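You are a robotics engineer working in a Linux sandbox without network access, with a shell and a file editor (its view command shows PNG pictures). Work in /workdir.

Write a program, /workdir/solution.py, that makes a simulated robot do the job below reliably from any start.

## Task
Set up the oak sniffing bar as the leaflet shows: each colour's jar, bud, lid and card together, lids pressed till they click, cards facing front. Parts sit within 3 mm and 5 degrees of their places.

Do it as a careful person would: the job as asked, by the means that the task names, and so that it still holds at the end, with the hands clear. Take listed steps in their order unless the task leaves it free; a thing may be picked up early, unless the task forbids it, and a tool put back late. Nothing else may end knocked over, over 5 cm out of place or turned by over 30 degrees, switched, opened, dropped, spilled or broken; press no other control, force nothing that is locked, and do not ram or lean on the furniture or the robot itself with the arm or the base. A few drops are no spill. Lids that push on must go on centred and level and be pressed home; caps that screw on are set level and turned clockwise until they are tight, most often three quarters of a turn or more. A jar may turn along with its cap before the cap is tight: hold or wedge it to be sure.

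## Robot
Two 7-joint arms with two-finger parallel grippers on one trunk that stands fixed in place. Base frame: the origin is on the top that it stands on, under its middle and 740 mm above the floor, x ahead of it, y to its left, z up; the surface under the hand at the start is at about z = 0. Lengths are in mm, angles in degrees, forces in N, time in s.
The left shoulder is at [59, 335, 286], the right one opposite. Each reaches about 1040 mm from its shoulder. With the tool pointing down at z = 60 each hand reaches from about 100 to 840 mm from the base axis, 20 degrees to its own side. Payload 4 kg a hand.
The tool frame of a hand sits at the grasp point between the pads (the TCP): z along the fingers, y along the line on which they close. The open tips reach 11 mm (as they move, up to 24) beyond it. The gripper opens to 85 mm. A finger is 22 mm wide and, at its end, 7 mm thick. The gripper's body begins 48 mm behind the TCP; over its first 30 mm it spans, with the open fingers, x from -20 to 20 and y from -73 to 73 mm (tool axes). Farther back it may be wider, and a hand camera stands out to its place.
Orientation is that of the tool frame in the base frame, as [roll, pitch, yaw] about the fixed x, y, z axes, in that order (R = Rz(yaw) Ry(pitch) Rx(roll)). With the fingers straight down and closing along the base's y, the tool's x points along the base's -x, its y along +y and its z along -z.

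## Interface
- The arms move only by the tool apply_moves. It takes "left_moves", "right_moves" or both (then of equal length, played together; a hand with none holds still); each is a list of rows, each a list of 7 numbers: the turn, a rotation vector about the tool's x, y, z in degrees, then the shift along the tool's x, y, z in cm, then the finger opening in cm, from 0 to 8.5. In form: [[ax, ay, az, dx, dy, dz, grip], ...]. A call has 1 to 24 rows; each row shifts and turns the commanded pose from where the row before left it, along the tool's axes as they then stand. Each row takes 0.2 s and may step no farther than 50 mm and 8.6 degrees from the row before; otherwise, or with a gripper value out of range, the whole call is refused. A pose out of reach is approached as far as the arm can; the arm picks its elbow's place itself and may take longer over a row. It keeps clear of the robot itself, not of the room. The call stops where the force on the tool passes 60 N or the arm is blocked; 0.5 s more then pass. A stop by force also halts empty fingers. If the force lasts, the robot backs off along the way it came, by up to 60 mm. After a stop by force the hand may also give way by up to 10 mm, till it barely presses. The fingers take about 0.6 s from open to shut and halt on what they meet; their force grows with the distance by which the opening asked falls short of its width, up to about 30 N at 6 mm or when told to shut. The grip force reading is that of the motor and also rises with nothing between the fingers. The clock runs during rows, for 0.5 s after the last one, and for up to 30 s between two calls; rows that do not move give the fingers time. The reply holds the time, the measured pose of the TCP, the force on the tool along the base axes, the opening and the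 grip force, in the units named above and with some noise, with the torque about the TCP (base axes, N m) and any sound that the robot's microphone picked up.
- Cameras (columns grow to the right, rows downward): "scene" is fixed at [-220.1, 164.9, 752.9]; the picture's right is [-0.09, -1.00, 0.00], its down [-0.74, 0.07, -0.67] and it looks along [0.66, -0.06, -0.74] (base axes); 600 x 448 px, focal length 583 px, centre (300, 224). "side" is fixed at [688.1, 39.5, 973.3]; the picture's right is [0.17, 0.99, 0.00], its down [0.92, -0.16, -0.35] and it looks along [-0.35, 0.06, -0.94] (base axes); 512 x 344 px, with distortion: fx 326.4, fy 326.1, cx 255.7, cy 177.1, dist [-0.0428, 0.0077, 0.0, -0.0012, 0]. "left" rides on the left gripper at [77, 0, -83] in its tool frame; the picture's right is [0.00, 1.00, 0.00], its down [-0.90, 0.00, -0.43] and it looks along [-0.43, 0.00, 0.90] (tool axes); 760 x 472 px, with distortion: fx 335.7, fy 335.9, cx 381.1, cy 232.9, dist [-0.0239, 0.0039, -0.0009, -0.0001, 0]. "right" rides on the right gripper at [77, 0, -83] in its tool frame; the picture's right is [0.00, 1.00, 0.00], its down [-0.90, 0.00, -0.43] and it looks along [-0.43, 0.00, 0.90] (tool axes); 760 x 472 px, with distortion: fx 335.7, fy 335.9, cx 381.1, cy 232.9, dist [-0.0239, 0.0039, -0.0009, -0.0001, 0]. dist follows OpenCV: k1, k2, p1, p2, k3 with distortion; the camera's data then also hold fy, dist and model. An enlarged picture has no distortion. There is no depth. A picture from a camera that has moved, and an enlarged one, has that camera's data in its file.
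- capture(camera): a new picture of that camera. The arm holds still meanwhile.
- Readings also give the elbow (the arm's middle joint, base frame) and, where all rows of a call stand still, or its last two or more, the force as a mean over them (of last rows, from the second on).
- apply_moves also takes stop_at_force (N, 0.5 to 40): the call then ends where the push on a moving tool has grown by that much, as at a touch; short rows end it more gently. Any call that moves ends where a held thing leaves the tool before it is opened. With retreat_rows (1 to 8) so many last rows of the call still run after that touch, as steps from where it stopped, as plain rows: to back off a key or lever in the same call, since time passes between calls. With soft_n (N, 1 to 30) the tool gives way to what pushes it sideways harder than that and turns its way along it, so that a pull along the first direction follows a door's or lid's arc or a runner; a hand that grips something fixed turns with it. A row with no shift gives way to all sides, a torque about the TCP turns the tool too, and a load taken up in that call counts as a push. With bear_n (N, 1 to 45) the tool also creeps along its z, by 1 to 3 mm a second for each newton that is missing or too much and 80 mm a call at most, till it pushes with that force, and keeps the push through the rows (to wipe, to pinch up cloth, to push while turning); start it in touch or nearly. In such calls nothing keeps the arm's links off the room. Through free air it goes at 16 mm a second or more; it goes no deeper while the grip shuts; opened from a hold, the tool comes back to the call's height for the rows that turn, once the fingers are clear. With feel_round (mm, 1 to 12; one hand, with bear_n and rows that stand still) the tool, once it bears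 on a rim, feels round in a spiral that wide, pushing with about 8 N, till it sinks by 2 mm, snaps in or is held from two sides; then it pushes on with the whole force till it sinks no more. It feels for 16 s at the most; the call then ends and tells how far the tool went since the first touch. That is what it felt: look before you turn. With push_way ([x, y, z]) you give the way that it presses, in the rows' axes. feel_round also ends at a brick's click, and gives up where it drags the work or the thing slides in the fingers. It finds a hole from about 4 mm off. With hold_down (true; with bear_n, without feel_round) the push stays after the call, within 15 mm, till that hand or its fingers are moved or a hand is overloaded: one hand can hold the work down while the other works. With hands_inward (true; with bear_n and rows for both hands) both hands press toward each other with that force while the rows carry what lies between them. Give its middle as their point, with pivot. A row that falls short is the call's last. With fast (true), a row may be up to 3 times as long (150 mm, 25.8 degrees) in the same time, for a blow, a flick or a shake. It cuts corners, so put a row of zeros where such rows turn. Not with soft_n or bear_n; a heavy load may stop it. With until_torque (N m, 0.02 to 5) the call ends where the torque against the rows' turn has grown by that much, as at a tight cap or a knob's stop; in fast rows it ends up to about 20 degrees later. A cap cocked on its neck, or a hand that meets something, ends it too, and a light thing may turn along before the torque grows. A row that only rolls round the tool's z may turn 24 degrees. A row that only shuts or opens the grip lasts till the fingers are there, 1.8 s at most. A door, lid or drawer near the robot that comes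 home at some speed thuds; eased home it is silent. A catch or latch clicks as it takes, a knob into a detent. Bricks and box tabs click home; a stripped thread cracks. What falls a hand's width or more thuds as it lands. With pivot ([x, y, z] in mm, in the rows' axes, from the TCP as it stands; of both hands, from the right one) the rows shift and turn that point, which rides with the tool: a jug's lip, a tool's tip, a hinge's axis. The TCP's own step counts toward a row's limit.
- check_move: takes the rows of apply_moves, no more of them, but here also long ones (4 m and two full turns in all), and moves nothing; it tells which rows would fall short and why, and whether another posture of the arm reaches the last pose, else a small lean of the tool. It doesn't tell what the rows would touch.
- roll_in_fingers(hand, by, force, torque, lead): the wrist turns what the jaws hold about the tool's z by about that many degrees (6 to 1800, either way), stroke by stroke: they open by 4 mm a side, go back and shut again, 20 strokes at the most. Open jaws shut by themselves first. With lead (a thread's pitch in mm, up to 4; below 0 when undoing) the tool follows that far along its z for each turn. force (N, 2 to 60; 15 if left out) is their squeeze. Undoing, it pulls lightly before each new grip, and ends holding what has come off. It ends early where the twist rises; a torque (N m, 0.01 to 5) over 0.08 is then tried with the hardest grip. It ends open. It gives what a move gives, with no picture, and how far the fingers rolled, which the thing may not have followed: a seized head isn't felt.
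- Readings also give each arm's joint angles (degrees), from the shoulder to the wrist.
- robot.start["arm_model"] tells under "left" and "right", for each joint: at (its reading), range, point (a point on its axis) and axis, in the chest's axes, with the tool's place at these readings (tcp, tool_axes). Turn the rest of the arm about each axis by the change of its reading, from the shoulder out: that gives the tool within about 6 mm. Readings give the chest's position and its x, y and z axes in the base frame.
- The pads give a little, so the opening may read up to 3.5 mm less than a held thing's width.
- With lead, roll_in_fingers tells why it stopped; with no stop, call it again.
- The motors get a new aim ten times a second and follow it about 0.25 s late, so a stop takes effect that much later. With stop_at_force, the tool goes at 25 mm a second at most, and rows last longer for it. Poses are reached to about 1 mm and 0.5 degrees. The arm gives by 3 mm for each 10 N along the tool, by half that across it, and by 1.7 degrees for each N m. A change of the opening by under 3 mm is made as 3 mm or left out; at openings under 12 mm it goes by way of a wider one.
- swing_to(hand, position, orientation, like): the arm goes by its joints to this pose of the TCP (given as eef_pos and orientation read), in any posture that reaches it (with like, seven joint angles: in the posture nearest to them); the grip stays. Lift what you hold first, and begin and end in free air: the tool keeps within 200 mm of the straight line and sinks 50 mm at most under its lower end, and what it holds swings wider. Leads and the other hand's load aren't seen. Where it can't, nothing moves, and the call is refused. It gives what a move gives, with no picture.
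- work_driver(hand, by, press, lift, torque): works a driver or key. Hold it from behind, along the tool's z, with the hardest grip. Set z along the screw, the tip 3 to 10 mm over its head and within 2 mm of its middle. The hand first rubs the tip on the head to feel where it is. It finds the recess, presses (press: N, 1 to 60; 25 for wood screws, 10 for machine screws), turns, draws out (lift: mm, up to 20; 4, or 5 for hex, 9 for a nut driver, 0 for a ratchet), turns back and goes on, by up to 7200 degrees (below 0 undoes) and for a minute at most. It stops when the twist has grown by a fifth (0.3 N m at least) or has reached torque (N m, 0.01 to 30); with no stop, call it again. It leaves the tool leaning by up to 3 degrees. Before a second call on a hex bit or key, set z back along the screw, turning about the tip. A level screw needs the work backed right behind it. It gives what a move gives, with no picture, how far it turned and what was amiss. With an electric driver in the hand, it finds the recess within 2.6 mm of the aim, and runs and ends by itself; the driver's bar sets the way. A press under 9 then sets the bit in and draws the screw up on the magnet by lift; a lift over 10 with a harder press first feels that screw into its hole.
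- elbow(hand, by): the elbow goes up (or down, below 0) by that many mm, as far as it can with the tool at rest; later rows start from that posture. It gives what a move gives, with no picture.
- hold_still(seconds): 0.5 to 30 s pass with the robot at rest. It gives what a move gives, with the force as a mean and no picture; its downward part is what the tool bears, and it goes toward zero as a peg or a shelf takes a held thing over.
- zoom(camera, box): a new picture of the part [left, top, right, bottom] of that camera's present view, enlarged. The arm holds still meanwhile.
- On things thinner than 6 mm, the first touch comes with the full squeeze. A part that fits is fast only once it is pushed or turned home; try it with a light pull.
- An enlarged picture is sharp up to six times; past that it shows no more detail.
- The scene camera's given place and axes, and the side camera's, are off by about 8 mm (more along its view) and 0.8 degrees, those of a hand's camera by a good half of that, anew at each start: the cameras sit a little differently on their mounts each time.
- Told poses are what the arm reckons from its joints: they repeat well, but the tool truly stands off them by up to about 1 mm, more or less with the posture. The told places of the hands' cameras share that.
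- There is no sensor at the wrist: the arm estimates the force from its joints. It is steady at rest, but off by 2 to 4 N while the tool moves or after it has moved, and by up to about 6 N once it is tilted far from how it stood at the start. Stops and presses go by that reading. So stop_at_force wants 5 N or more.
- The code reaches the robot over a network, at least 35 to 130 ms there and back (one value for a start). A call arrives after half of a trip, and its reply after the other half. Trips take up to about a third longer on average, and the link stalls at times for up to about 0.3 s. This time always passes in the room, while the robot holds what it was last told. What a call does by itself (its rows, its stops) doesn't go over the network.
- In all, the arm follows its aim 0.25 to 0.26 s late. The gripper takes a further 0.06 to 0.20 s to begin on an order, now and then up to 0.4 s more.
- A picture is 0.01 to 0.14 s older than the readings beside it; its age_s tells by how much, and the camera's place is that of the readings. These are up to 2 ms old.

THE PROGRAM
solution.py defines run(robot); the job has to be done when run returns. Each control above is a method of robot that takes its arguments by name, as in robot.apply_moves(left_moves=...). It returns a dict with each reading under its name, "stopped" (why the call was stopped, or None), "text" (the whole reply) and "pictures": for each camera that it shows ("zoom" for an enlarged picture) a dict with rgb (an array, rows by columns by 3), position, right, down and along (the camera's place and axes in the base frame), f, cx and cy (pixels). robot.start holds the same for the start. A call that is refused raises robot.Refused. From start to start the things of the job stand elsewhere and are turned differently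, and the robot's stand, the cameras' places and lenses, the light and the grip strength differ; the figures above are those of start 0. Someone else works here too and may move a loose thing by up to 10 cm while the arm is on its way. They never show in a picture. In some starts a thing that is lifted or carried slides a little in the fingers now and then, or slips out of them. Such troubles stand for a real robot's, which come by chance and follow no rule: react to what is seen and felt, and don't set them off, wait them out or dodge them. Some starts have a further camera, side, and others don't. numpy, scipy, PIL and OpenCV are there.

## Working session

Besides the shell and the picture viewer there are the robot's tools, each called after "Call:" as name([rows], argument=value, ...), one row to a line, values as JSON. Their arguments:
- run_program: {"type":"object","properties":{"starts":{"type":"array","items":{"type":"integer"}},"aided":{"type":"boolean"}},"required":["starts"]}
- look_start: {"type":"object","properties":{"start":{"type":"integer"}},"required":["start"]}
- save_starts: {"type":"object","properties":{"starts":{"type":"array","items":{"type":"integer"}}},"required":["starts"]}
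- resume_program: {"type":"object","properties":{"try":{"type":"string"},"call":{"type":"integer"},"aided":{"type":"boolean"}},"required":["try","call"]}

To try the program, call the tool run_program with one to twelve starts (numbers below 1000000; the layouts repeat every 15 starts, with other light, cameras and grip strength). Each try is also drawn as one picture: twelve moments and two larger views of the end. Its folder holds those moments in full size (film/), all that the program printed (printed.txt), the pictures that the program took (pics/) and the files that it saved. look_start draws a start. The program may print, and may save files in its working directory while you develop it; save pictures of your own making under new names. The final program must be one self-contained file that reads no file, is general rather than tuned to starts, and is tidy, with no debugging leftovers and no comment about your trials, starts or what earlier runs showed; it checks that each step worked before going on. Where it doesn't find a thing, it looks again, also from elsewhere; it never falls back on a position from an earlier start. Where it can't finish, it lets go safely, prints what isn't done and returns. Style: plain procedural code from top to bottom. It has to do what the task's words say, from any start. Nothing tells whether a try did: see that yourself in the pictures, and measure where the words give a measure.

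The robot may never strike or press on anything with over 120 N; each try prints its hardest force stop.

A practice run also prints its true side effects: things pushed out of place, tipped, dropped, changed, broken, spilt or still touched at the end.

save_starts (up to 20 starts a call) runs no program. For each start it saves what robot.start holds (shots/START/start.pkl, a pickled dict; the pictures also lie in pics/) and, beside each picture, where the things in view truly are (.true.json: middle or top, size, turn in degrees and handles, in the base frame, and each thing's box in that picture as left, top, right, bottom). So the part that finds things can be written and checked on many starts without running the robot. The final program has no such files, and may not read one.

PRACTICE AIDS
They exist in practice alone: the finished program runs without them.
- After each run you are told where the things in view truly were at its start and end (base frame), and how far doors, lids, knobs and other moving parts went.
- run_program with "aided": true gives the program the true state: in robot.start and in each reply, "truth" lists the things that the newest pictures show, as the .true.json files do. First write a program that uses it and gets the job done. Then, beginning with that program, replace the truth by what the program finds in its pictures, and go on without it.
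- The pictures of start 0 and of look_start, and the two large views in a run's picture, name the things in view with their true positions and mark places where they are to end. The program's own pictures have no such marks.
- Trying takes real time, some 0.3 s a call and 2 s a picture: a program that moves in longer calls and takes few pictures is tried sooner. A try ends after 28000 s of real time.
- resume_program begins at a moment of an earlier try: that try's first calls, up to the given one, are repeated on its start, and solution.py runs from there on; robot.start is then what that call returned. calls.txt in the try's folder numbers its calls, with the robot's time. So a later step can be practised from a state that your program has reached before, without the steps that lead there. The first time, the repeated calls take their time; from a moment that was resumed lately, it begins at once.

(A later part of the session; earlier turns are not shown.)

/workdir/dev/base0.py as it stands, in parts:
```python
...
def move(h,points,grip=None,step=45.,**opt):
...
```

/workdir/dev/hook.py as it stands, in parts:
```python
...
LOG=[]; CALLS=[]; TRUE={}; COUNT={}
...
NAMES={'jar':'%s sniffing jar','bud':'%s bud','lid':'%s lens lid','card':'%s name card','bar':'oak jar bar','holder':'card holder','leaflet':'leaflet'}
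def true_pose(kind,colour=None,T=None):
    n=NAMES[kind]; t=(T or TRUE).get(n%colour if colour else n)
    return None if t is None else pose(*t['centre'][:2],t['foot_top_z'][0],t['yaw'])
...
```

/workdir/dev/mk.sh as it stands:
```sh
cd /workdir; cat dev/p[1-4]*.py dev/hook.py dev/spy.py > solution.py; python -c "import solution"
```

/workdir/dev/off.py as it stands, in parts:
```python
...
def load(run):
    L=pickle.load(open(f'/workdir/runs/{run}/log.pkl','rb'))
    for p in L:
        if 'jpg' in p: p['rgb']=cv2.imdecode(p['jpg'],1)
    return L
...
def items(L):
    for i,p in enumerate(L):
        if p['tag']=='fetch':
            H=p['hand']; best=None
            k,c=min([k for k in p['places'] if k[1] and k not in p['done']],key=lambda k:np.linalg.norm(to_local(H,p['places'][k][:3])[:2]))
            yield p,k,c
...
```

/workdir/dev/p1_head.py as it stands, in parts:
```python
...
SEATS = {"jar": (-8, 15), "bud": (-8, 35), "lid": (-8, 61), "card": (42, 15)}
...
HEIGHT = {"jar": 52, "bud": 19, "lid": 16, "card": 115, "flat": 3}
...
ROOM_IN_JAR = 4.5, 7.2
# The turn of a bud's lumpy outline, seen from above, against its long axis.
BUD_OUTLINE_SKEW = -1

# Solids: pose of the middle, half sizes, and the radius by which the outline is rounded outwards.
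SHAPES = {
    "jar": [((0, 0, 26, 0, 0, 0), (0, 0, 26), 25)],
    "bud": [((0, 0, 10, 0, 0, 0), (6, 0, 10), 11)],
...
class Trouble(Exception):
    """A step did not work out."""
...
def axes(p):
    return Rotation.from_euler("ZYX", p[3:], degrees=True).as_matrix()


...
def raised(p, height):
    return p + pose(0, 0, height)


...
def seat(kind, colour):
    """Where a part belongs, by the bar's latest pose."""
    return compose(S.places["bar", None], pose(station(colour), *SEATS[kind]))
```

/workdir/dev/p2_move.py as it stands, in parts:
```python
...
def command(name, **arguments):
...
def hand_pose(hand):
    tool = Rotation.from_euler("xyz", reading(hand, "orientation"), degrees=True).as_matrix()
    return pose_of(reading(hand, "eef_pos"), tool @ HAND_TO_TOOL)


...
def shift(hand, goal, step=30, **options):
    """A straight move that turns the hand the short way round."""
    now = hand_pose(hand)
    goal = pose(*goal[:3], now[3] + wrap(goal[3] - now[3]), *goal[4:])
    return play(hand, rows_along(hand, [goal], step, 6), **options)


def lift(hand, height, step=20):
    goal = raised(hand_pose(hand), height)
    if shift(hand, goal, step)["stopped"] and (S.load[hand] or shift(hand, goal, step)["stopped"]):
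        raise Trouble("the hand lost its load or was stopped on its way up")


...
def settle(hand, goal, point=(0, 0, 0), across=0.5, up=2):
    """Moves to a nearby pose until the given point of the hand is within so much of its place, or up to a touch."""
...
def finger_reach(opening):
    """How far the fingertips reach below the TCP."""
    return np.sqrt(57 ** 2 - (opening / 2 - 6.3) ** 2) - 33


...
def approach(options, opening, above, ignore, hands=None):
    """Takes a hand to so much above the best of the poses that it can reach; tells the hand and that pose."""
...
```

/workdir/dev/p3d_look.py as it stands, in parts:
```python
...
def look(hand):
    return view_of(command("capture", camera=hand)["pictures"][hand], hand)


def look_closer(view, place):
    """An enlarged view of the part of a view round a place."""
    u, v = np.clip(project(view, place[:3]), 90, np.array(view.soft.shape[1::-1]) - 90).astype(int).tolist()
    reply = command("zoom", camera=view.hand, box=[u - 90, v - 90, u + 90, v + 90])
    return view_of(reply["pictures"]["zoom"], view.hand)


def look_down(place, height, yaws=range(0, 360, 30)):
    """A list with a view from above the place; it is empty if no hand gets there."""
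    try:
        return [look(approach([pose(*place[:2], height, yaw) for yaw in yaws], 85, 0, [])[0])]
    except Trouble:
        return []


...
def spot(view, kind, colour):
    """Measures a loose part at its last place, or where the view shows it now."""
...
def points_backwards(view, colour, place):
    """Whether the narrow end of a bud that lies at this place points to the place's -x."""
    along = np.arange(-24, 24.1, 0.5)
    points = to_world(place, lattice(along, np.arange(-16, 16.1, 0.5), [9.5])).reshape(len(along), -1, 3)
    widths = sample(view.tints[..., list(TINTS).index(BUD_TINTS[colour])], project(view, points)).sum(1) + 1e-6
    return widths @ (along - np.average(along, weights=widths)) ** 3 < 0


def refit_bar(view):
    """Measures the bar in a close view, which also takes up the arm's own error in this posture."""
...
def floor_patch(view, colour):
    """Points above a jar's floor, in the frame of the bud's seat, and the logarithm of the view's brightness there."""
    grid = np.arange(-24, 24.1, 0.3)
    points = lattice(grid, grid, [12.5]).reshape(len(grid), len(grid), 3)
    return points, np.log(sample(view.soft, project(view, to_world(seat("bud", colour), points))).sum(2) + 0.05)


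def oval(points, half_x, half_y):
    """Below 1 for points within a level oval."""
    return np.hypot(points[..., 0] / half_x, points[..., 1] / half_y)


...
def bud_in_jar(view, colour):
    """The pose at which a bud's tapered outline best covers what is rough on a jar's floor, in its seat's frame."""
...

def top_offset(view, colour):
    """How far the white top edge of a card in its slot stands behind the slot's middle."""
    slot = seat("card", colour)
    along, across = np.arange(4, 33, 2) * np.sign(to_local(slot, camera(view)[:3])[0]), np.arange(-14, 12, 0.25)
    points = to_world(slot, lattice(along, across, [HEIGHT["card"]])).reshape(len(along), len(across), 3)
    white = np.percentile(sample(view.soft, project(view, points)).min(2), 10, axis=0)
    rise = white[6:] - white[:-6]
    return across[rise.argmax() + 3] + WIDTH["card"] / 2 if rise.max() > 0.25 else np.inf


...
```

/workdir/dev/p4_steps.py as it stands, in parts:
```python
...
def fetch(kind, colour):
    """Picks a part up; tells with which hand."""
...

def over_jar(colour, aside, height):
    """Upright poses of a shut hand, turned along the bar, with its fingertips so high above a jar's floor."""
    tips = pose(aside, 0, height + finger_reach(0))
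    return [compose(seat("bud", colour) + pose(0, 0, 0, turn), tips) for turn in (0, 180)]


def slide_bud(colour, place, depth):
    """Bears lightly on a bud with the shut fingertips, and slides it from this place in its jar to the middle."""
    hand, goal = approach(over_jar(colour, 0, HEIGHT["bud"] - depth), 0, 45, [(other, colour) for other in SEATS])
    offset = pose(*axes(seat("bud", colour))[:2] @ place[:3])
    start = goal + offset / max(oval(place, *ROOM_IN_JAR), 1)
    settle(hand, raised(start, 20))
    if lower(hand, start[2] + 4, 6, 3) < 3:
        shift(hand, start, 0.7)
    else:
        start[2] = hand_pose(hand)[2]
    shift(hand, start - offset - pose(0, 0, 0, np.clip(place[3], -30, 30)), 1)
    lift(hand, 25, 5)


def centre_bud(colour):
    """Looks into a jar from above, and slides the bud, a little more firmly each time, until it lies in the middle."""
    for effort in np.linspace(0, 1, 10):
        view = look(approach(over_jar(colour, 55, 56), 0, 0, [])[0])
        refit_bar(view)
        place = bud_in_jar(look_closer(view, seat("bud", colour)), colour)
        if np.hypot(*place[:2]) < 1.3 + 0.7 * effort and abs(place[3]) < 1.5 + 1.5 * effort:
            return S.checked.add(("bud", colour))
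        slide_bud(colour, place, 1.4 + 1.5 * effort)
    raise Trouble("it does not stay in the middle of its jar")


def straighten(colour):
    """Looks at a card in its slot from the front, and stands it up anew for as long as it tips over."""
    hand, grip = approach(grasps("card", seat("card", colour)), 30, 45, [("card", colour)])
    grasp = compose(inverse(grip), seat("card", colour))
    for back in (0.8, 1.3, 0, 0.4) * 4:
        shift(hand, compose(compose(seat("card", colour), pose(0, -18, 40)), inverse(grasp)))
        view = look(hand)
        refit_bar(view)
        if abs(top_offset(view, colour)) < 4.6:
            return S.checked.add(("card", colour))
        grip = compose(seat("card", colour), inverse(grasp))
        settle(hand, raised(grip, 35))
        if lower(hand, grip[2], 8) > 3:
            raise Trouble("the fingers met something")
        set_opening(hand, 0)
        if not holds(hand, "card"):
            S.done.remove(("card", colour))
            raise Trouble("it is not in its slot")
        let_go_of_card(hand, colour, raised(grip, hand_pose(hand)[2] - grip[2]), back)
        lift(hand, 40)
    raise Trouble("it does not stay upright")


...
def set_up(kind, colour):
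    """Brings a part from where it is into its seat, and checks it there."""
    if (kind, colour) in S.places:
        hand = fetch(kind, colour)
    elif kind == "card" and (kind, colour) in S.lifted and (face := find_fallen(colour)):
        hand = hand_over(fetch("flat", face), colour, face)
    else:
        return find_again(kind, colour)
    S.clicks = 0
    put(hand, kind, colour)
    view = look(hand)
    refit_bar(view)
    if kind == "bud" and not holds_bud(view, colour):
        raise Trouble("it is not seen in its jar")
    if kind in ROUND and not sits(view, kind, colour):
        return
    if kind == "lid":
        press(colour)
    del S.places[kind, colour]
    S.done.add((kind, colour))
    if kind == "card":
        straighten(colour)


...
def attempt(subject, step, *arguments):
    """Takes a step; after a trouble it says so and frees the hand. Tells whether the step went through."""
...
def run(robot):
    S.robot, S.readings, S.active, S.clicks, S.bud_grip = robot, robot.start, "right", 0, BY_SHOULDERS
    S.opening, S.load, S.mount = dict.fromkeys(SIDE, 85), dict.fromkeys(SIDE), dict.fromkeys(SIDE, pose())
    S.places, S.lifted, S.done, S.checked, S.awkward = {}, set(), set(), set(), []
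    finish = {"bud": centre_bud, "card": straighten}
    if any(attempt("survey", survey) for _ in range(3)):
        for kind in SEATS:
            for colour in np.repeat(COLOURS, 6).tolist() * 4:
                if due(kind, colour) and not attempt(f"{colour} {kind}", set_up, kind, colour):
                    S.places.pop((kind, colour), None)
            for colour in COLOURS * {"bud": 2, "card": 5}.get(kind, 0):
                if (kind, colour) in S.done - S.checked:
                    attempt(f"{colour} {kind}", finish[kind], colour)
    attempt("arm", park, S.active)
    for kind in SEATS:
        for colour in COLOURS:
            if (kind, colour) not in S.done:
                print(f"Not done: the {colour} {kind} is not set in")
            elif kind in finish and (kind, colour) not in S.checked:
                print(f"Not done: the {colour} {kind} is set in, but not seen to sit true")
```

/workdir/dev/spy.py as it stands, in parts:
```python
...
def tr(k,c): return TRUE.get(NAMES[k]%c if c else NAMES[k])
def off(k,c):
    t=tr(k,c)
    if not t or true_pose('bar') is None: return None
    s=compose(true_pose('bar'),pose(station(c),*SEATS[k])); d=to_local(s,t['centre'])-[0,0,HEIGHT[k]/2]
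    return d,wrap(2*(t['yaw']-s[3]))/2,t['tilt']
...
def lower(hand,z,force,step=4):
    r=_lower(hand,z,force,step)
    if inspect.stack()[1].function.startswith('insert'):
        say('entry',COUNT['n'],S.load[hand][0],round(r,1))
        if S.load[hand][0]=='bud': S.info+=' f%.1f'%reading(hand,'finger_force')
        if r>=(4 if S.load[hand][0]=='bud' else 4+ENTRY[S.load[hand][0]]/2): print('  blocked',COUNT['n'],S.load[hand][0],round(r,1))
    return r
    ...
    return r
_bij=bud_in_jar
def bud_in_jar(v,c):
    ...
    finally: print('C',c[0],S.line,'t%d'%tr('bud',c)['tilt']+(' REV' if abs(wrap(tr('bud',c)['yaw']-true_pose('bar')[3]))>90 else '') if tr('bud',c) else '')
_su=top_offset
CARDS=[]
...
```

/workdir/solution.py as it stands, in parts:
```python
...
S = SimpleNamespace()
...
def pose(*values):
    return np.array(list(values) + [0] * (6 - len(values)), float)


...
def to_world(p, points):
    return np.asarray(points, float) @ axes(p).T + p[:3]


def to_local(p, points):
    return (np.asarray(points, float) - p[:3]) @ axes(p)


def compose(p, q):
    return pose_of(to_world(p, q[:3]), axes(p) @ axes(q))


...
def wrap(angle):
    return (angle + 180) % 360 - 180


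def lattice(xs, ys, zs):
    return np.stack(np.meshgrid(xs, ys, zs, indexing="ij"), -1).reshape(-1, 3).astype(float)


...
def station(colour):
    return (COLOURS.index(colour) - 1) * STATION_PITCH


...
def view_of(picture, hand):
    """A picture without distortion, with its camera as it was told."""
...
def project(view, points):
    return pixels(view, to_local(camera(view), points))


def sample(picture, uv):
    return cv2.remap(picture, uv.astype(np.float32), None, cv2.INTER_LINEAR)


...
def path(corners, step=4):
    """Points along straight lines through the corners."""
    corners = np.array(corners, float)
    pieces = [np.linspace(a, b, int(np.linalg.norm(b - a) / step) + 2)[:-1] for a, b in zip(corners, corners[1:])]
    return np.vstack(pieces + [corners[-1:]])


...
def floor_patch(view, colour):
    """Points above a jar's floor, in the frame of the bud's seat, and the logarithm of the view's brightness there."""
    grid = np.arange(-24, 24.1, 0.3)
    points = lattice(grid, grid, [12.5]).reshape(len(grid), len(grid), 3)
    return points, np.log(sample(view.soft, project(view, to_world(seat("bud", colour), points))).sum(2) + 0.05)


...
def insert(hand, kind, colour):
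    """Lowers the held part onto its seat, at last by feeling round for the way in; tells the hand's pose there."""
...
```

View /workdir/dev/m2.png

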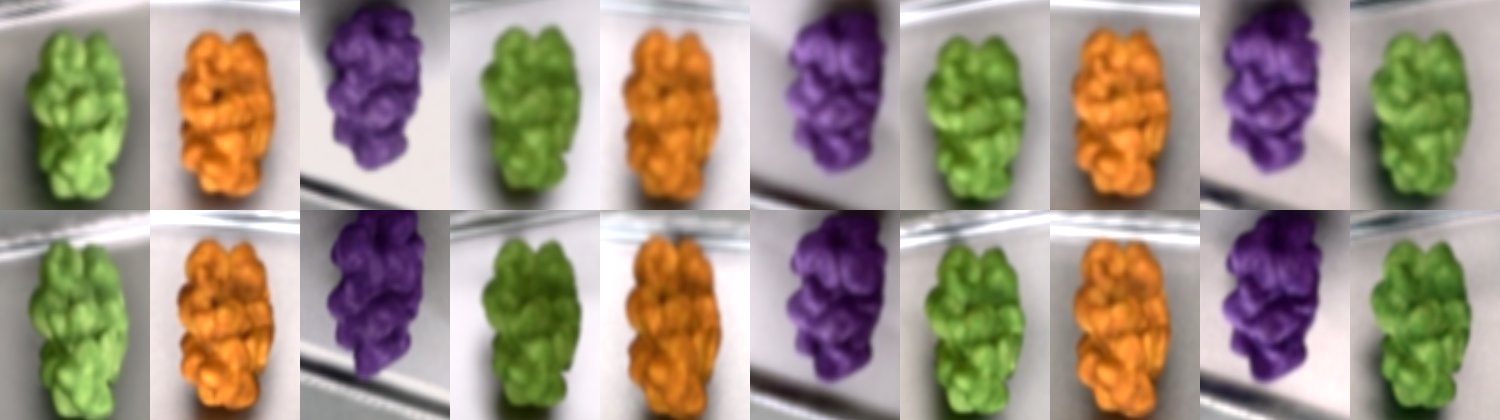

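```bash
cd /workdir && cat > dev/t32.py <<'E'
import sys,pickle,glob,time; sys.path.insert(0,'/workdir')
import numpy as np, cv2
from solution import *
D=pickle.load(open('/tmp/t30.pkl','rb'))
def vw(q):
    p=dict(q); p['rgb']=cv2.imdecode(p['jpg'],1); S.mount={p['cam']:p['mount']}; S.places=q['places']; S.done=q['done']; return view_of(p,p['cam'])
grid=np.arange(-24,24.1,.3); pts=lattice(grid,grid,[12.5]).reshape(len(grid),len(grid),3)
for d in D:
    v=vw(d['q']); t=d['q']['truth'][d['c']+' bud']
    d['own']=np.log(sample(v.soft,project(v,to_world(pose(*t['centre'][:2],35,t['yaw']),pts))).sum(2)+.05)
    d['jar']=floor_patch(v,d['c'])[1]; del d['q']
pickle.dump(D,open('/tmp/t32.pkl','wb')); print(len(D),v.soft.shape,v.lens)
E
python3 dev/t32.py
cat > dev/t33.py <<'E'
import pickle,numpy as np,cv2
D=pickle.load(open('/tmp/t32.pkl','rb')); rng=np.random.default_rng(0); Z=[d for d in D if d['tilt']<3]
pairs=[(d,Z[rng.integers(len(Z))]) for d in D for _ in range(1)]
for s1,s2,hx,hy in((1.5,5,42,23),(2,6.7,42,23),(1,3,42,23),(1.5,3,42,23),(1.5,5,38,20),(2,4,42,23)):
    bp=lambda p: cv2.GaussianBlur(p,(0,0),s1)-cv2.GaussianBlur(p,(0,0),s2)
    R=[]
    for d,r in pairs:
        T=bp(r['own'])[80-hx:81+hx,80-hy:81+hy]; J=bp(d['jar'])
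        R.append((d['tilt'],max(cv2.matchTemplate(cv2.warpAffine(J,cv2.getRotationMatrix2D((80,80),a,1),J.shape),T,cv2.TM_CCOEFF_NORMED).max() for a in range(0,360,4))))
    R=np.array(R); print(s1,s2,hx,hy,'same',np.percentile(R[R[:,0]<10,1],(0,2,10,50)).round(2),'other',np.percentile(R[R[:,0]>40,1],(50,90,98,100)).round(2),(R[:,0]>40).sum())
E
python3 dev/t33.py
```

```text
191 (473, 760, 3) [[873.4   0.  392.7]
 [  0.  873.4 541.9]
 [  0.    0.    1. ]]
1.5 5 42 23 same [0.63 0.64 0.68 0.79] other [0.39 0.46 0.48 0.55] 46
2 6.7 42 23 same [0.63 0.66 0.71 0.82] other [0.45 0.5  0.53 0.59] 46
1 3 42 23 same [0.53 0.55 0.58 0.7 ] other [0.32 0.35 0.4  0.42] 46
1.5 3 42 23 same [0.57 0.59 0.62 0.74] other [0.34 0.38 0.43 0.47] 46
1.5 5 38 20 same [0.64 0.66 0.69 0.81] other [0.43 0.5  0.54 0.56] 46
2 4 42 23 same [0.64 0.65 0.69 0.79] other [0.39 0.45 0.48 0.56] 46
```

```bash
cd /workdir && cat > dev/t34.py <<'E'
import sys; sys.path.insert(0,'/workdir')
import pickle,numpy as np,cv2
from solution import *
D=pickle.load(open('/tmp/t32.pkl','rb')); Q=pickle.load(open('/tmp/t30.pkl','rb'))
bp=lambda p: cv2.GaussianBlur(p,(0,0),1)-cv2.GaussianBlur(p,(0,0),3)
A=[d for d in D if d['run']=='095_start63' and d['c']=='green'][-1]; B=[d for d in D if d['run']=='100_start79' and d['c']=='green'][-1]
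seen=set()
for d,q in zip(D,Q):
    if d['tilt']<20 or (d['run'],d['c']) in seen: continue
    seen.add((d['run'],d['c'])); T=q['q']['truth']; b=T['oak jar bar']; t=T[d['c']+' bud']
    s=compose(pose(*b['centre'][:2],0,b['yaw']),pose(station(d['c']),-8,35)); o=to_local(s,t['centre'])
    sc=[cv2.matchTemplate(bp(d['own']),bp(r['own'])[38:123,57:104],cv2.TM_CCOEFF_NORMED).max() for r in(A,B)]
    print(d['run'],d['c'],d['tilt'],'AB'[np.argmax(sc)] if max(sc)>.45 else '?',o.round(1),round(wrap(t['yaw']-b['yaw'])))
E
python3 dev/t34.py
```

```text
095_start63 green 60 A [ 1.6  8.4 10. ] 171
095_start63 orange 60 B [-2.1 -1.  10. ] 164
095_start66 orange 120 ? [ 0.3 -4.  10. ] -171
100_start73 green 60 B [-0.9  8.4 10. ] 2
100_start73 purple 63 A [-0.3 -6.6  9. ] -9
100_start78 green 60 A [ 3.1 -4.5 10. ] 1
100_start78 orange 60 ? [-1.2 -1.4 10. ] 46
100_start79 green 60 B [ 4.2  0.6 10. ] 97
100_start83 green 60 A [ 0.4 -6.4 10. ] 1
102_start100 orange 60 B [ 1.  -5.4 10. ] 23
102_start100 purple 60 A [ 1.1 -0.2  9. ] 0
102_start103 orange 119 ? [ 4.4 -1.8 10. ] 49
102_start103 purple 120 ? [ 3.2 -0.2  9. ] -10
102_start105 green 60 B [ 1.6  3.3 10. ] -17
102_start73 orange 60 ? [-1.3  3.7 10. ] -9
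```

```bash
cd /workdir && cat runs/103_start78/printed.txt | cut -c1-220; grep -n "floor_patch\|look_closer\|look_down" dev/p*.py | cut -c1-150; python3 - <<'E'
import pickle
L=pickle.load(open('/workdir/runs/102_start105/log.pkl','rb'))
print(L[-1]['truth']['green bud'])
E
```

```text
(15, 0, 2, 4.5, 0) g -7.7 y0 F0>-2,-2 -> 3.5 y0 t60>0 OK | o -5.8 y0 F1>-0,1 -> 5.4 y0 t120>60 OK
(15, 2, 2, 4.5, 1) o -7.7 y-1 F2>1,-0 -> -8.1 y-8 t60>60 | p -7.6 y-1 F0>-3,-2 -> 3.1 y-1 t0>60 OK
(15, 3.5, 2, 4.5, 2) p -7.2 y-1 F1>-3,-2 -> -7.6 y-1 t0>0 | g -6.6 y0 F-0>-1,-2 -> -6.2 y0 t60>60
(20, 1, 2, 6, 1) g -8.6 y0 F-0>-2,-4 -> -9.0 y-1 t0>0 | o -4.9 y0 F1>-2,1 -> -4.4 y1 t60>60
(20, 3, 2, 6, 2) o -7.7 y-1 F-0>-1,2 -> 2.2 y-1 t60>120 OK | p -3.6 y0 F-0>-1,1 -> -4.9 y-1 t60>60
(15, 2, 3, 4.5, 0) p -6.7 y0 F-1>-2,-4 -> -6.2 y-1 t0>0 | g -6.6 y0 F1>-2,-1 -> -7.1 y-1 t60>60
(15, -2, 2, 4.5, 0) g -7.3 y0 F1>1,0 -> 3.9 y0 t0>60 OK | o -5.8 y0 F2>-3,1 -> 5.4 y0 t60>0 OK

405 1164.9
dev/p3d_look.py:7:def look_closer(view, place):
dev/p3d_look.py:14:def look_down(place, height, yaws=range(0, 360, 30)):
dev/p3d_look.py:51:    return look_down(compose(place, pose(0, -70)), 230, place[3] + np.array([90, 70, 110, 50, 130]))
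dev/p3d_look.py:187:def floor_patch(view, colour):
dev/p3d_look.py:201:    points, patch = floor_patch(view, colour)
dev/p3d_look.py:208:    points, patch = floor_patch(view, colour)
dev/p3d_look.py:237:    views = look_down(hand_pose(S.active), 260) + list(look_round(LOOKOUTS))
dev/p3d_look.py:242:            if close := [view for yaw in (0, 120, 240) for view in look_down(seen[0], 210, range(yaw, yaw + 90, 30))]:
dev/p3d_look.py:258:    views = look_down(hand_pose(S.active), 260)
dev/p3d_look.py:259:    for view in look_down(seat(kind, colour), 150):
dev/p4_steps.py:283:        place = bud_in_jar(look_closer(view, seat("bud", colour)), colour)
{'name': 'green bud', 'centre': [509.0, 127.0, 45.0], 'size': [34.0, 22.0, 19.0], 'yaw': -156.0, 'tilt': 60, 'foot_top_z': [30.0, 59.0]}
```

```bash
cd /workdir && mkdir -p dev/old8 && cp dev/p[1-4]*.py dev/spy.py dev/old8/ && python3 - <<'E'
import re
def sub(f,a,b):
    s=open(f).read(); assert s.count(a)==1,(f,a,s.count(a)); open(f,'w').write(s.replace(a,b))
H,L,P='dev/p1_head.py','dev/p3d_look.py','dev/p4_steps.py'
sub(H,'''BUD_OUTLINE_SKEW = -1
''','''BUD_OUTLINE_SKEW = -1

# The correlation of their lumps from which two pictures count as showing the same side of a bud.
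SAME_SIDE = 0.46
''')
sub(L,'''    u, v = np.clip(project(view, place[:3]), 90, np.array(view.soft.shape[1::-1]) - 90).astype(int).tolist()
    reply = command("zoom", camera=view.hand, box=[u - 90, v - 90, u + 90, v + 90])
''','''    u, v = np.clip(project(view, place[:3]), half, np.array(view.soft.shape[1::-1]) - half).astype(int).tolist()
    reply = command("zoom", camera=view.hand, box=[u - half, v - half, u + half, v + half])
''')
sub(L,'''def look_closer(view, place):
    """An enlarged view of the part of a view round a place."""''','''def look_closer(view, place, half):
    """An enlarged view of what a view shows within so many pixels of a place."""''')
sub(L,'''def look_down(place, height, yaws=range(0, 360, 30)):
    """A list with a view from above the place; it is empty if no hand gets there."""
    try:
        return [look(approach([pose(*place[:2], height, yaw) for yaw in yaws], 85, 0, [])[0])]
''','''def look_down(place, height, yaws=range(0, 360, 30), aside=0):
    """A list with a view from above the place; it is empty if no hand gets there."""
    try:
        return [look(approach([compose(pose(*place[:2], height, yaw), pose(aside)) for yaw in yaws], 85, 0, [])[0])]
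''')
sub(L,'''def floor_patch(view, colour):
    """Points above a jar's floor, in the frame of the bud's seat, and the logarithm of the view's brightness there."""''','''def floor_patch(view, place):
    """Points round a bud's place, in its frame, and the logarithm of the view's brightness there."""''')
sub(L,'''to_world(seat("bud", colour), points))).sum(2) + 0.05)
''','''to_world(place, points))).sum(2) + 0.05)


def lumps(view, place, fine=1, coarse=3):
    """The light and dark spots round a bud's place, between two sizes."""
    patch = floor_patch(view, place)[1]
    return cv2.GaussianBlur(patch, (0, 0), fine) - cv2.GaussianBlur(patch, (0, 0), coarse)
''')
sub(L,'''    points, patch = floor_patch(view, colour)
    rough = np.abs(cv2.GaussianBlur(patch, (0, 0), 2) - cv2.GaussianBlur(patch, (0, 0), 6.7))
    return np.median(rough[oval(points, 13, 8) < 1]) > 0.018
''','''    middle = oval(floor_patch(view, seat("bud", colour))[0], 13, 8) < 1
    return np.median(np.abs(lumps(view, seat("bud", colour), 2, 6.7))[middle]) > 0.018
''')
sub(L,'''    points, patch = floor_patch(view, colour)
    rough = np.hypot''','''    points, patch = floor_patch(view, seat("bud", colour))
    rough = np.hypot''')
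sub(L,'''def top_offset(view, colour):''','''def portray(colour):
    """Keeps a picture of the lumps on a bud's upper side, as it lies in the tray."""
    for view in look_down(S.places["bud", colour], 180, aside=77):
        place = S.places["bud", colour] = spot(view, "bud", colour)
        close = look_closer(view, place, 55)
        place[3] += 180 * points_backwards(close, colour, place)
        S.portraits[colour] = lumps(close, place)[38:-38, 57:-57]


def look_into_jar(colour):
    """Tells a bud's pose in its seat's frame, and how much the side that is up looks like its portrait."""
    view = look(approach(over_jar(colour, 55, 56), 0, 0, [])[0])
    refit_bar(view)
    close = look_closer(view, seat("bud", colour), 90)
    place = bud_in_jar(close, colour)
    if colour not in S.portraits:
        return place, 1
    turned = {yaw: lumps(close, seat("bud", colour) + pose(0, 0, 0, yaw)) for yaw in range(0, 360, 3)}
    likeness, yaw = max((cv2.matchTemplate(patch, S.portraits[colour], cv2.TM_CCOEFF_NORMED).max(), yaw)
                        for yaw, patch in turned.items())
    if likeness > SAME_SIDE and abs(wrap(yaw - place[3])) > 90:
        place[3] = wrap(place[3] + 180)
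    return place, likeness


def top_offset(view, colour):''')
s=open(P).read()
a=s.index('def over_jar'); b=s.index('def slide_bud'); c=s.index('def straighten')
over=s[a:b]
s=s[:a]+'''def stroke_bud(colour, options, move):
    """Bears lightly on a bud with the shut fingertips, from one of the hand poses, and makes a move with them."""
    hand, start = approach(options, 0, 45, [(other, colour) for other in SEATS])
    settle(hand, raised(start, 20), (0, 0, -finger_reach(0)))
    if lower(hand, start[2] + 4, 6, 3) < 3:
        shift(hand, start, 0.7)
    else:
        start[2] = hand_pose(hand)[2]
    shift(hand, start + pose(*axes(seat("bud", colour))[:2] @ move[:3], 0, move[3]), 1)
    lift(hand, 25, 5)


def slide_bud(colour, place, aside, slack):
    """Slides a bud, a little more firmly each time, until it lies so far beside its jar's middle; tells its pose."""
    for effort in np.linspace(0, 1, 10 + int(abs(place[3]) / 25)):
        error = place - pose(0, aside)
        if np.hypot(*error[:2]) < (1.3 + 0.7 * effort) * slack and abs(error[3]) < (1.5 + 1.5 * effort) * slack:
            return place
        start = place[:3] / max(oval(place, *ROOM_IN_JAR), 1)
        end = (start - error[:3]) / max(oval(start - error[:3], *ROOM_IN_JAR), 1)
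        tips = pose(*start[:2], HEIGHT["bud"] - 1.4 - 1.5 * effort)
        stroke_bud(colour, over_jar(colour, tips), pose(*end - start, -np.clip(place[3], -30, 30)))
        place = look_into_jar(colour)[0]
    raise Trouble("it does not stay where it is slid in its jar")


def roll_back(colour, place):
    """Tips a bud from side to side with a fingertip's edge, until the side that was up in the tray is up again."""
    way, seen = -1 if place[1] > 0 else 1, []
    for count in range(14):
        place = slide_bud(colour, place, -7 * way, 2)
        edge = pose(0, place[1] - way, HEIGHT["bud"] - 2, 0, 0, 15 * way)
        stroke_bud(colour, over_jar(colour, compose(edge, pose(0, 7 * way))), pose(0, 4.5 * way - edge[1]))
        place, likeness = look_into_jar(colour)
        seen.append(likeness)
        if likeness > SAME_SIDE or count > 5 and likeness > 0.93 * max(seen):
            return
    raise Trouble("it does not roll back")


def arrange_bud(colour):
    """Makes a bud lie in the middle of its jar as it lay in the tray."""
    place, likeness = look_into_jar(colour)
    if likeness < SAME_SIDE:
        attempt(f"{colour} bud", roll_back, colour, place)
        place = look_into_jar(colour)[0]
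    slide_bud(colour, place, 0, 1)
    S.checked.add(("bud", colour))


'''+s[c:]
open(P,'w').write(s)
sub(L,'def look_into_jar','''def over_jar(colour, tips, aside=0):
    """Both poses of a shut hand along the bar that have its fingertips at this pose in the frame of a bud's seat."""
    middle = compose(seat("bud", colour), tips)
    return [compose(compose(middle, pose(0, 0, 0, turn)), pose(aside, 0, finger_reach(0))) for turn in (0, 180)]


def look_into_jar''')
sub(L,'over_jar(colour, 55, 56)','over_jar(colour, pose(0, 0, 56), 55)')
sub(P,'"bud": centre_bud','"bud": arrange_bud')
sub(P,'''    if (kind, colour) in S.places:
        hand = fetch(kind, colour)
''','''    if (kind, colour) in S.places:
        if kind == "bud" and colour not in S.portraits and (kind, colour) not in S.lifted:
            portray(colour)
        hand = fetch(kind, colour)
''')
sub(P,'S.places, S.lifted, S.done, S.checked, S.awkward = {}, set()','S.places, S.portraits, S.lifted, S.done, S.checked, S.awkward = {}, {}, set()')
s=open('dev/spy.py').read(); a=s.index('_bij=bud_in_jar'); b=s.index('_su=top_offset')
s=s[:a]+'''_lij=look_into_jar
def look_into_jar(c):
    r,l=_lij(c); LOG[-2]['tag']='top '+c; o=off('bud',c)
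    S.line=getattr(S,'line','')+' [%.1f y%d L%d|%s]'%(np.hypot(*r[:2]),r[3],l*100,'%.1f y%d'%(np.hypot(*o[0][:2]),round(o[1]))+(' t%d'%o[2] if o[2] else '') if o else '?'); return r,l
_cb=arrange_bud
def arrange_bud(c):
    S.line=''; S.cur=NAMES['bud']%c; n=COUNT['n']
    try: _cb(c)
    finally: print('C',n,c[0],S.line,(' REV' if abs(wrap(tr('bud',c)['yaw']-true_pose('bar')[3]))>90 else '') if tr('bud',c) else '')
'''+s[b:]
open('dev/spy.py','w').write(s)
E
sh dev/mk.sh; awk 'length>120' dev/p[1-4]*.py
```

```text
(no output)
```

Call:
run_program(starts=[78,100,103,105], aided=true)

```text
start 78: the program ran to its end; ended at 4238 s after 2724 calls; force stops 1, the hardest at 346 N; side effects: sb bud purple on the floor; picture: runs/104_start78/film.png
truly, at the start (base frame, mm): oak jar bar middle [302.0, -53.0, 14.0], turned -64.0 degrees; green sniffing jar middle [-6.0, 116.0, 26.0], turned -29.0 degrees; green bud middle [336.0, -415.0, 14.0], turned 14.0 degrees; green name card middle [528.0, -175.0, 63.0], turned -9.0 degrees; orange sniffing jar middle [136.0, 130.0, 26.0], turned -39.0 degrees; orange bud middle [297.0, -327.0, 14.0], turned 28.0 degrees; orange name card middle [534.0, -138.0, 63.0], turned -9.0 degrees; purple sniffing jar middle [93.0, -53.0, 26.0], turned -45.0 degrees; purple bud middle [316.0, -371.0, 14.0], turned 42.0 degrees; purple name card middle [522.0, -213.0, 63.0], turned -9.0 degrees; green lens lid middle [297.0, 169.0, 8.0], turned -51.0 degrees; orange lens lid middle [53.0, 188.0, 8.0], turned -53.0 degrees; purple lens lid middle [150.0, 260.0, 8.0], turned -56.0 degrees; leaflet middle [509.0, 195.0, 133.0], turned -49.0 degrees; card holder middle [528.0, -177.0, 13.0], turned -9.0 degrees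; sample tray middle [316.0, -371.0, 4.0], turned -66.0 degrees
truly, at the end (base frame, mm): oak jar bar middle [302.0, -53.0, 14.0], turned -64.0 degrees; green sniffing jar middle [253.0, 30.0, 41.0], turned -1.0 degrees; green bud middle [252.0, 30.0, 45.0], turned -63.0 degrees; green name card middle [298.0, 52.0, 73.0], turned -64.0 degrees; orange sniffing jar middle [295.0, -57.0, 41.0], turned -27.0 degrees; orange bud middle [296.0, -57.0, 45.0], turned -63.0 degrees; orange name card middle [341.0, -34.0, 73.0], turned -64.0 degrees; purple sniffing jar middle [339.0, -143.0, 41.0], turned 162.0 degrees; purple bud middle [174.0, -603.0, -730.0], turned 140.0 degrees; purple name card middle [384.0, -120.0, 73.0], turned -64.0 degrees; green lens lid middle [253.0, 30.0, 69.0], turned -25.0 degrees; orange lens lid middle [295.0, -57.0, 69.0], turned -117.0 degrees; purple lens lid middle [150.0, 260.0, 8.0], turned -56.0 degrees
Trouble with the green bud: it slips out of the fingers
   at 208
Trouble with the green bud: it slips out of the fingers
   at 259
  !! stopped 398 stopped in row 4 (right hand): the force on the tool passed its limit 
  heard 399 thud, thud
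Trouble with the purple bud: it slips out of the fingers
   at 409
  MOVED 413 purple bud by 792 z-730 t120
  MOVED 413 sample tray by 123 z4 t0
Trouble with the purple bud: no view shows the bud
   at 499
Trouble with the purple bud: no view shows the bud
   at 593
Trouble with the purple bud: no view shows the bud
   at 687
Trouble with the purple bud: no view shows the bud
   at 778
Trouble with the purple bud: no view shows the bud
   at 872
Trouble with the purple bud: the arm fell short of its goal
   at 931
Trouble with the purple bud: no view shows the bud
   at 1019
Trouble with the purple bud: no view shows the bud
   at 1114
  unwind 1166 look_down left
Trouble with the purple bud: no view shows the bud
   at 1260
Trouble with the purple bud: no view shows the bud
   at 1355
Trouble with the purple bud: no view shows the bud
   at 1447
Trouble with the purple bud: no view shows the bud
   at 1539
Trouble with the purple bud: no view shows the bud
   at 1634
  unwind 1686 look_down left
Trouble with the purple bud: no view shows the bud
   at 1740
Trouble with the purple bud: no view shows the bud
   at 1824
Trouble with the purple bud: no view shows the bud
   at 1920
Trouble with the purple bud: the arm fell short of its goal
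   at 1976
Trouble with the purple bud: no view shows the bud
   at 2069
Trouble with the purple bud: no view shows the bud
   at 2164
Trouble with the purple bud: no view shows the bud
   at 2253
Trouble with the purple bud: no view shows the bud
   at 2345
Trouble with the purple bud: no view shows the bud
   at 2403
Trouble with the purple bud: no view shows the bud
   at 2497
C 2498 g  [3.9 y3 L81|4.7 y4] [0.6 y0 L80|1.1 y1] 
C 2514 o  [7.4 y11 L82|8.0 y13] [1.1 y2 L82|0.9 y2] [1.5 y-1 L80|2.5 y0] [0.7 y-1 L83|1.5 y1] 
Not done: the purple bud is not set in
Not done: the purple lid is not set in
g2 o2 p2 g2 o2 
2724 4237.6

start 100: the program ran to its end; ended at 1461 s after 1038 calls; force stops 0; side effects: none; picture: runs/104_start100/film.png
truly, at the start (base frame, mm): oak jar bar middle [359.0, -45.0, 14.0], turned -31.0 degrees; green sniffing jar middle [-19.0, 131.0, 26.0], turned -64.0 degrees; green bud middle [320.0, -353.0, 14.0], turned 28.0 degrees; green name card middle [573.0, -264.0, 63.0], turned -50.0 degrees; orange sniffing jar middle [157.0, 79.0, 26.0], turned -41.0 degrees; orange bud middle [260.0, -278.0, 14.0], turned 42.0 degrees; orange name card middle [602.0, -239.0, 63.0], turned -50.0 degrees; purple sniffing jar middle [121.0, -120.0, 26.0], turned -25.0 degrees; purple bud middle [290.0, -316.0, 14.0], turned 56.0 degrees; purple name card middle [544.0, -288.0, 63.0], turned -50.0 degrees; green lens lid middle [225.0, 128.0, 8.0], turned -56.0 degrees; orange lens lid middle [69.0, 187.0, 8.0], turned -73.0 degrees; purple lens lid middle [311.0, 246.0, 8.0], turned -66.0 degrees; leaflet middle [555.0, 82.0, 133.0], turned -45.0 degrees; card holder middle [572.0, -264.0, 13.0], turned -50.0 degrees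; sample tray middle [290.0, -316.0, 4.0], turned -52.0 degrees
truly, at the end (base frame, mm): oak jar bar middle [359.0, -45.0, 14.0], turned -31.0 degrees; green sniffing jar middle [273.0, -4.0, 41.0], turned -87.0 degrees; green bud middle [274.0, -2.0, 45.0], turned -31.0 degrees; green name card middle [300.0, 41.0, 73.0], turned -31.0 degrees; orange sniffing jar middle [355.0, -52.0, 41.0], turned -58.0 degrees; orange bud middle [356.0, -50.0, 45.0], turned -32.0 degrees; orange name card middle [382.0, -9.0, 73.0], turned -31.0 degrees; purple sniffing jar middle [439.0, -101.0, 41.0], turned 3.0 degrees; purple bud middle [439.0, -101.0, 45.0], turned -31.0 degrees; purple name card middle [463.0, -57.0, 73.0], turned -30.0 degrees; green lens lid middle [273.0, -4.0, 69.0], turned -91.0 degrees; orange lens lid middle [355.0, -52.0, 69.0], turned 91.0 degrees; purple lens lid middle [439.0, -101.0, 69.0], turned -158.0 degrees
  blocked 109 jar 23.4
  blocked 115 jar 10.6
  blocked 136 jar 21.5
  blocked 157 jar 20.8
  blocked 173 jar 22.6
  !! stopped 174 stopped in row 2 (right hand): it sank and bears again, or is held fro
Trouble with the green jar: it does not go in
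   at 175
Trouble with the orange bud: it slips out of the fingers
   at 359
  MOVED 367 orange bud by 11 z14 t0
Trouble with the orange bud: it slips out of the fingers
   at 412
  MOVED 416 orange bud by 1 z14 t1
C 535 g  [1.7 y1 L78|2.6 y0] [2.7 y-1 L77|1.5 y-1] [1.3 y1 L77|1.5 y0] 
C 562 o  [5.8 y-1 L31|5.3 y0 t62] [6.4 y5 L29|6.4 y1 t62] [6.0 y-2 L29|6.8 y-3 t62] [4.5 y-6 L33|4.2 y-2 t119] [1.9 y2 L34|2.3 y4 t119] [6.1 y2 L31|6.4 y2 t119] [6.3 y-1 L34|7.3 y0 t119] [6.3 y0 L33|7.3 y0 t119] [7.2 y-3 L31|7.8 y-1 t119] [6.3 y1 L32|7.3 y2 t119] [7.5 y-2 L32|8.7 y-1 t119] [7.8 y-4 L31|8.7 y-2 t119] [6.6 y0 L31|7.8 y1 t119] [4.4 y0 L35|4.4 y1 t179] [4.5 y-1 L35|4.4 y1 t179] [0.7 y3 L36|0.9 y2 t179] [1.5 y-1 L35|1.2 y-2 t179] [0.9 y0 L35|0.9 y-1 t179] 
C 765 p  [2.4 y1 L79|2.7 y0] [0.7 y0 L77|0.3 y0] 
  MOVED 790 green lens lid by 67 z8 t0
Trouble with the green lid: it is not where it was
   at 790
ggg4 o2 p2 g4 o2 
1038 1461.1

start 103: the program ran to its end; ended at 1339 s after 930 calls; force stops 0; side effects: none; picture: runs/104_start103/film.png
truly, at the start (base frame, mm): oak jar bar middle [296.0, -48.0, 14.0], turned -46.0 degrees; green sniffing jar middle [-10.0, 119.0, 26.0], turned -48.0 degrees; green bud middle [370.0, -366.0, 14.0], turned 49.0 degrees; green name card middle [643.0, -150.0, 63.0], turned -77.0 degrees; orange sniffing jar middle [154.0, 133.0, 26.0], turned -36.0 degrees; orange bud middle [288.0, -317.0, 14.0], turned 63.0 degrees; orange name card middle [680.0, -141.0, 63.0], turned -77.0 degrees; purple sniffing jar middle [120.0, -36.0, 26.0], turned -35.0 degrees; purple bud middle [329.0, -341.0, 14.0], turned 77.0 degrees; purple name card middle [606.0, -158.0, 63.0], turned -77.0 degrees; green lens lid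 middle [261.0, 213.0, 8.0], turned -49.0 degrees; orange lens lid middle [73.0, 225.0, 8.0], turned -50.0 degrees; purple lens lid middle [173.0, 267.0, 8.0], turned -31.0 degrees; leaflet middle [462.0, 225.0, 133.0], turned -47.0 degrees; sample tray middle [329.0, -341.0, 4.0], turned -31.0 degrees; card holder middle [642.0, -150.0, 13.0], turned -77.0 degrees
truly, at the end (base frame, mm): oak jar bar middle [296.0, -48.0, 14.0], turned -46.0 degrees; green sniffing jar middle [224.0, 17.0, 41.0], turned -95.0 degrees; green bud middle [224.0, 19.0, 45.0], turned -47.0 degrees; green name card middle [261.0, 51.0, 73.0], turned -46.0 degrees; orange sniffing jar middle [290.0, -52.0, 41.0], turned -37.0 degrees; orange bud middle [290.0, -51.0, 45.0], turned -47.0 degrees; orange name card middle [327.0, -18.0, 73.0], turned -46.0 degrees; purple sniffing jar middle [357.0, -122.0, 41.0], turned 48.0 degrees; purple bud middle [356.0, -122.0, 45.0], turned -47.0 degrees; purple name card middle [393.0, -87.0, 73.0], turned -46.0 degrees; green lens lid middle [224.0, 17.0, 69.0], turned -95.0 degrees; orange lens lid middle [290.0, -52.0, 69.0], turned -36.0 degrees; purple lens lid middle [357.0, -122.0, 69.0], turned 43.0 degrees
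Trouble with the green bud: it slips out of the fingers
   at 202
Trouble with the orange bud: it slips out of the fingers
   at 305
  MOVED 312 orange bud by 3 z14 t0
  !! stopped 421 stopped in row 6 (left hand): the held thing left the tool; the comman
C 427 g  [5.8 y6 L76|4.5 y5] [1.2 y0 L77|1.6 y-1] 
C 446 o  [5.1 y4 L77|5.3 y0 t1] [1.8 y-1 L79|2.0 y-4 t1] [2.4 y-1 L80|2.7 y-2 t1] [1.5 y1 L80|2.0 y-1 t1] 
C 486 p  [2.4 y20 L30|1.9 y22 t120] [7.2 y2 L27|6.9 y3 t120] [4.8 y6 L28|5.5 y1 t60] [6.3 y-4 L29|5.4 y-4 t60] [7.8 y4 L28|7.6 y-1 t60] [7.0 y-3 L28|6.9 y-5 t60] [5.9 y-2 L70|6.8 y-4] [5.6 y-2 L69|6.8 y-4] [1.9 y-1 L71|1.9 y-2] [1.3 y1 L71|2.0 y0] 
  !! stopped 772 stopped in row 3 (right hand): the held thing left the tool; the comma
Trouble with the orange card: the hand lost its load or was stopped on its way up
   at 772
gg2 o3 p3 g2 o3 
930 1339.0

start 105: the program ran to its end; ended at 1121 s after 840 calls; force stops 0; side effects: none; picture: runs/104_start105/film.png
truly, at the start (base frame, mm): oak jar bar middle [427.0, 78.0, 14.0], turned -153.0 degrees; green sniffing jar middle [426.0, 439.0, 26.0], turned -171.0 degrees; green bud middle [125.0, 28.0, 14.0], turned -36.0 degrees; green name card middle [247.0, -126.0, 63.0], turned -124.0 degrees; orange sniffing jar middle [540.0, 270.0, 26.0], turned -126.0 degrees; orange bud middle [167.0, 114.0, 14.0], turned -22.0 degrees; orange name card middle [279.0, -147.0, 63.0], turned -124.0 degrees; purple sniffing jar middle [398.0, 336.0, 26.0], turned -161.0 degrees; purple bud middle [146.0, 71.0, 14.0], turned -8.0 degrees; purple name card middle [216.0, -105.0, 63.0], turned -124.0 degrees; green lens lid middle [660.0, 173.0, 8.0], turned -133.0 degrees; orange lens lid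 middle [514.0, 365.0, 8.0], turned -129.0 degrees; purple lens lid middle [743.0, 212.0, 8.0], turned -165.0 degrees; leaflet middle [572.0, -139.0, 133.0], turned -139.0 degrees; card holder middle [246.0, -125.0, 13.0], turned -124.0 degrees; sample tray middle [146.0, 71.0, 4.0], turned -116.0 degrees
truly, at the end (base frame, mm): oak jar bar middle [427.0, 78.0, 14.0], turned -153.0 degrees; green sniffing jar middle [510.0, 128.0, 41.0], turned 142.0 degrees; green bud middle [509.0, 128.0, 45.0], turned -152.0 degrees; green name card middle [533.0, 83.0, 73.0], turned -153.0 degrees; orange sniffing jar middle [424.0, 85.0, 41.0], turned -38.0 degrees; orange bud middle [423.0, 86.0, 45.0], turned -150.0 degrees; orange name card middle [447.0, 39.0, 73.0], turned -153.0 degrees; purple sniffing jar middle [337.0, 41.0, 41.0], turned 16.0 degrees; purple bud middle [336.0, 41.0, 45.0], turned -153.0 degrees; purple name card middle [361.0, -4.0, 73.0], turned -153.0 degrees; green lens lid middle [510.0, 128.0, 69.0], turned 149.0 degrees; orange lens lid middle [424.0, 85.0, 69.0], turned -87.0 degrees; purple lens lid middle [337.0, 41.0, 69.0], turned -168.0 degrees
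  unwind 189 carry left
Trouble with the green bud: it slips out of the fingers
   at 250
  MOVED 256 green bud by 6 z14 t0
Trouble with the green bud: it slips out of the fingers
   at 298
  MOVED 303 green bud by 10 z14 t60
C 456 g  [3.7 y1 L28|3.9 y0 t60] [7.5 y4 L27|7.8 y-1 t60] [5.3 y0 L27|5.8 y-5 t60] [6.4 y-9 L68|5.8 y-4] [6.3 y-8 L67|5.8 y-4] [0.9 y3 L70|0.3 y4] [0.6 y-1 L70|1.2 y1] 
C 522 o  [6.7 y6 L28|7.3 y2 t60] [5.4 y0 L28|5.4 y-4 t60] [7.2 y-7 L71|7.7 y-3] [7.2 y-6 L72|7.7 y-3] [1.2 y1 L74|0.9 y3] 
C 564 p  [4.3 y-2 L67|4.9 y0] [1.7 y3 L69|1.5 y2] [0.9 y0 L68|1.9 y-1] 
gggg2 o3 p2 g3 o2 
840 1121.3
```

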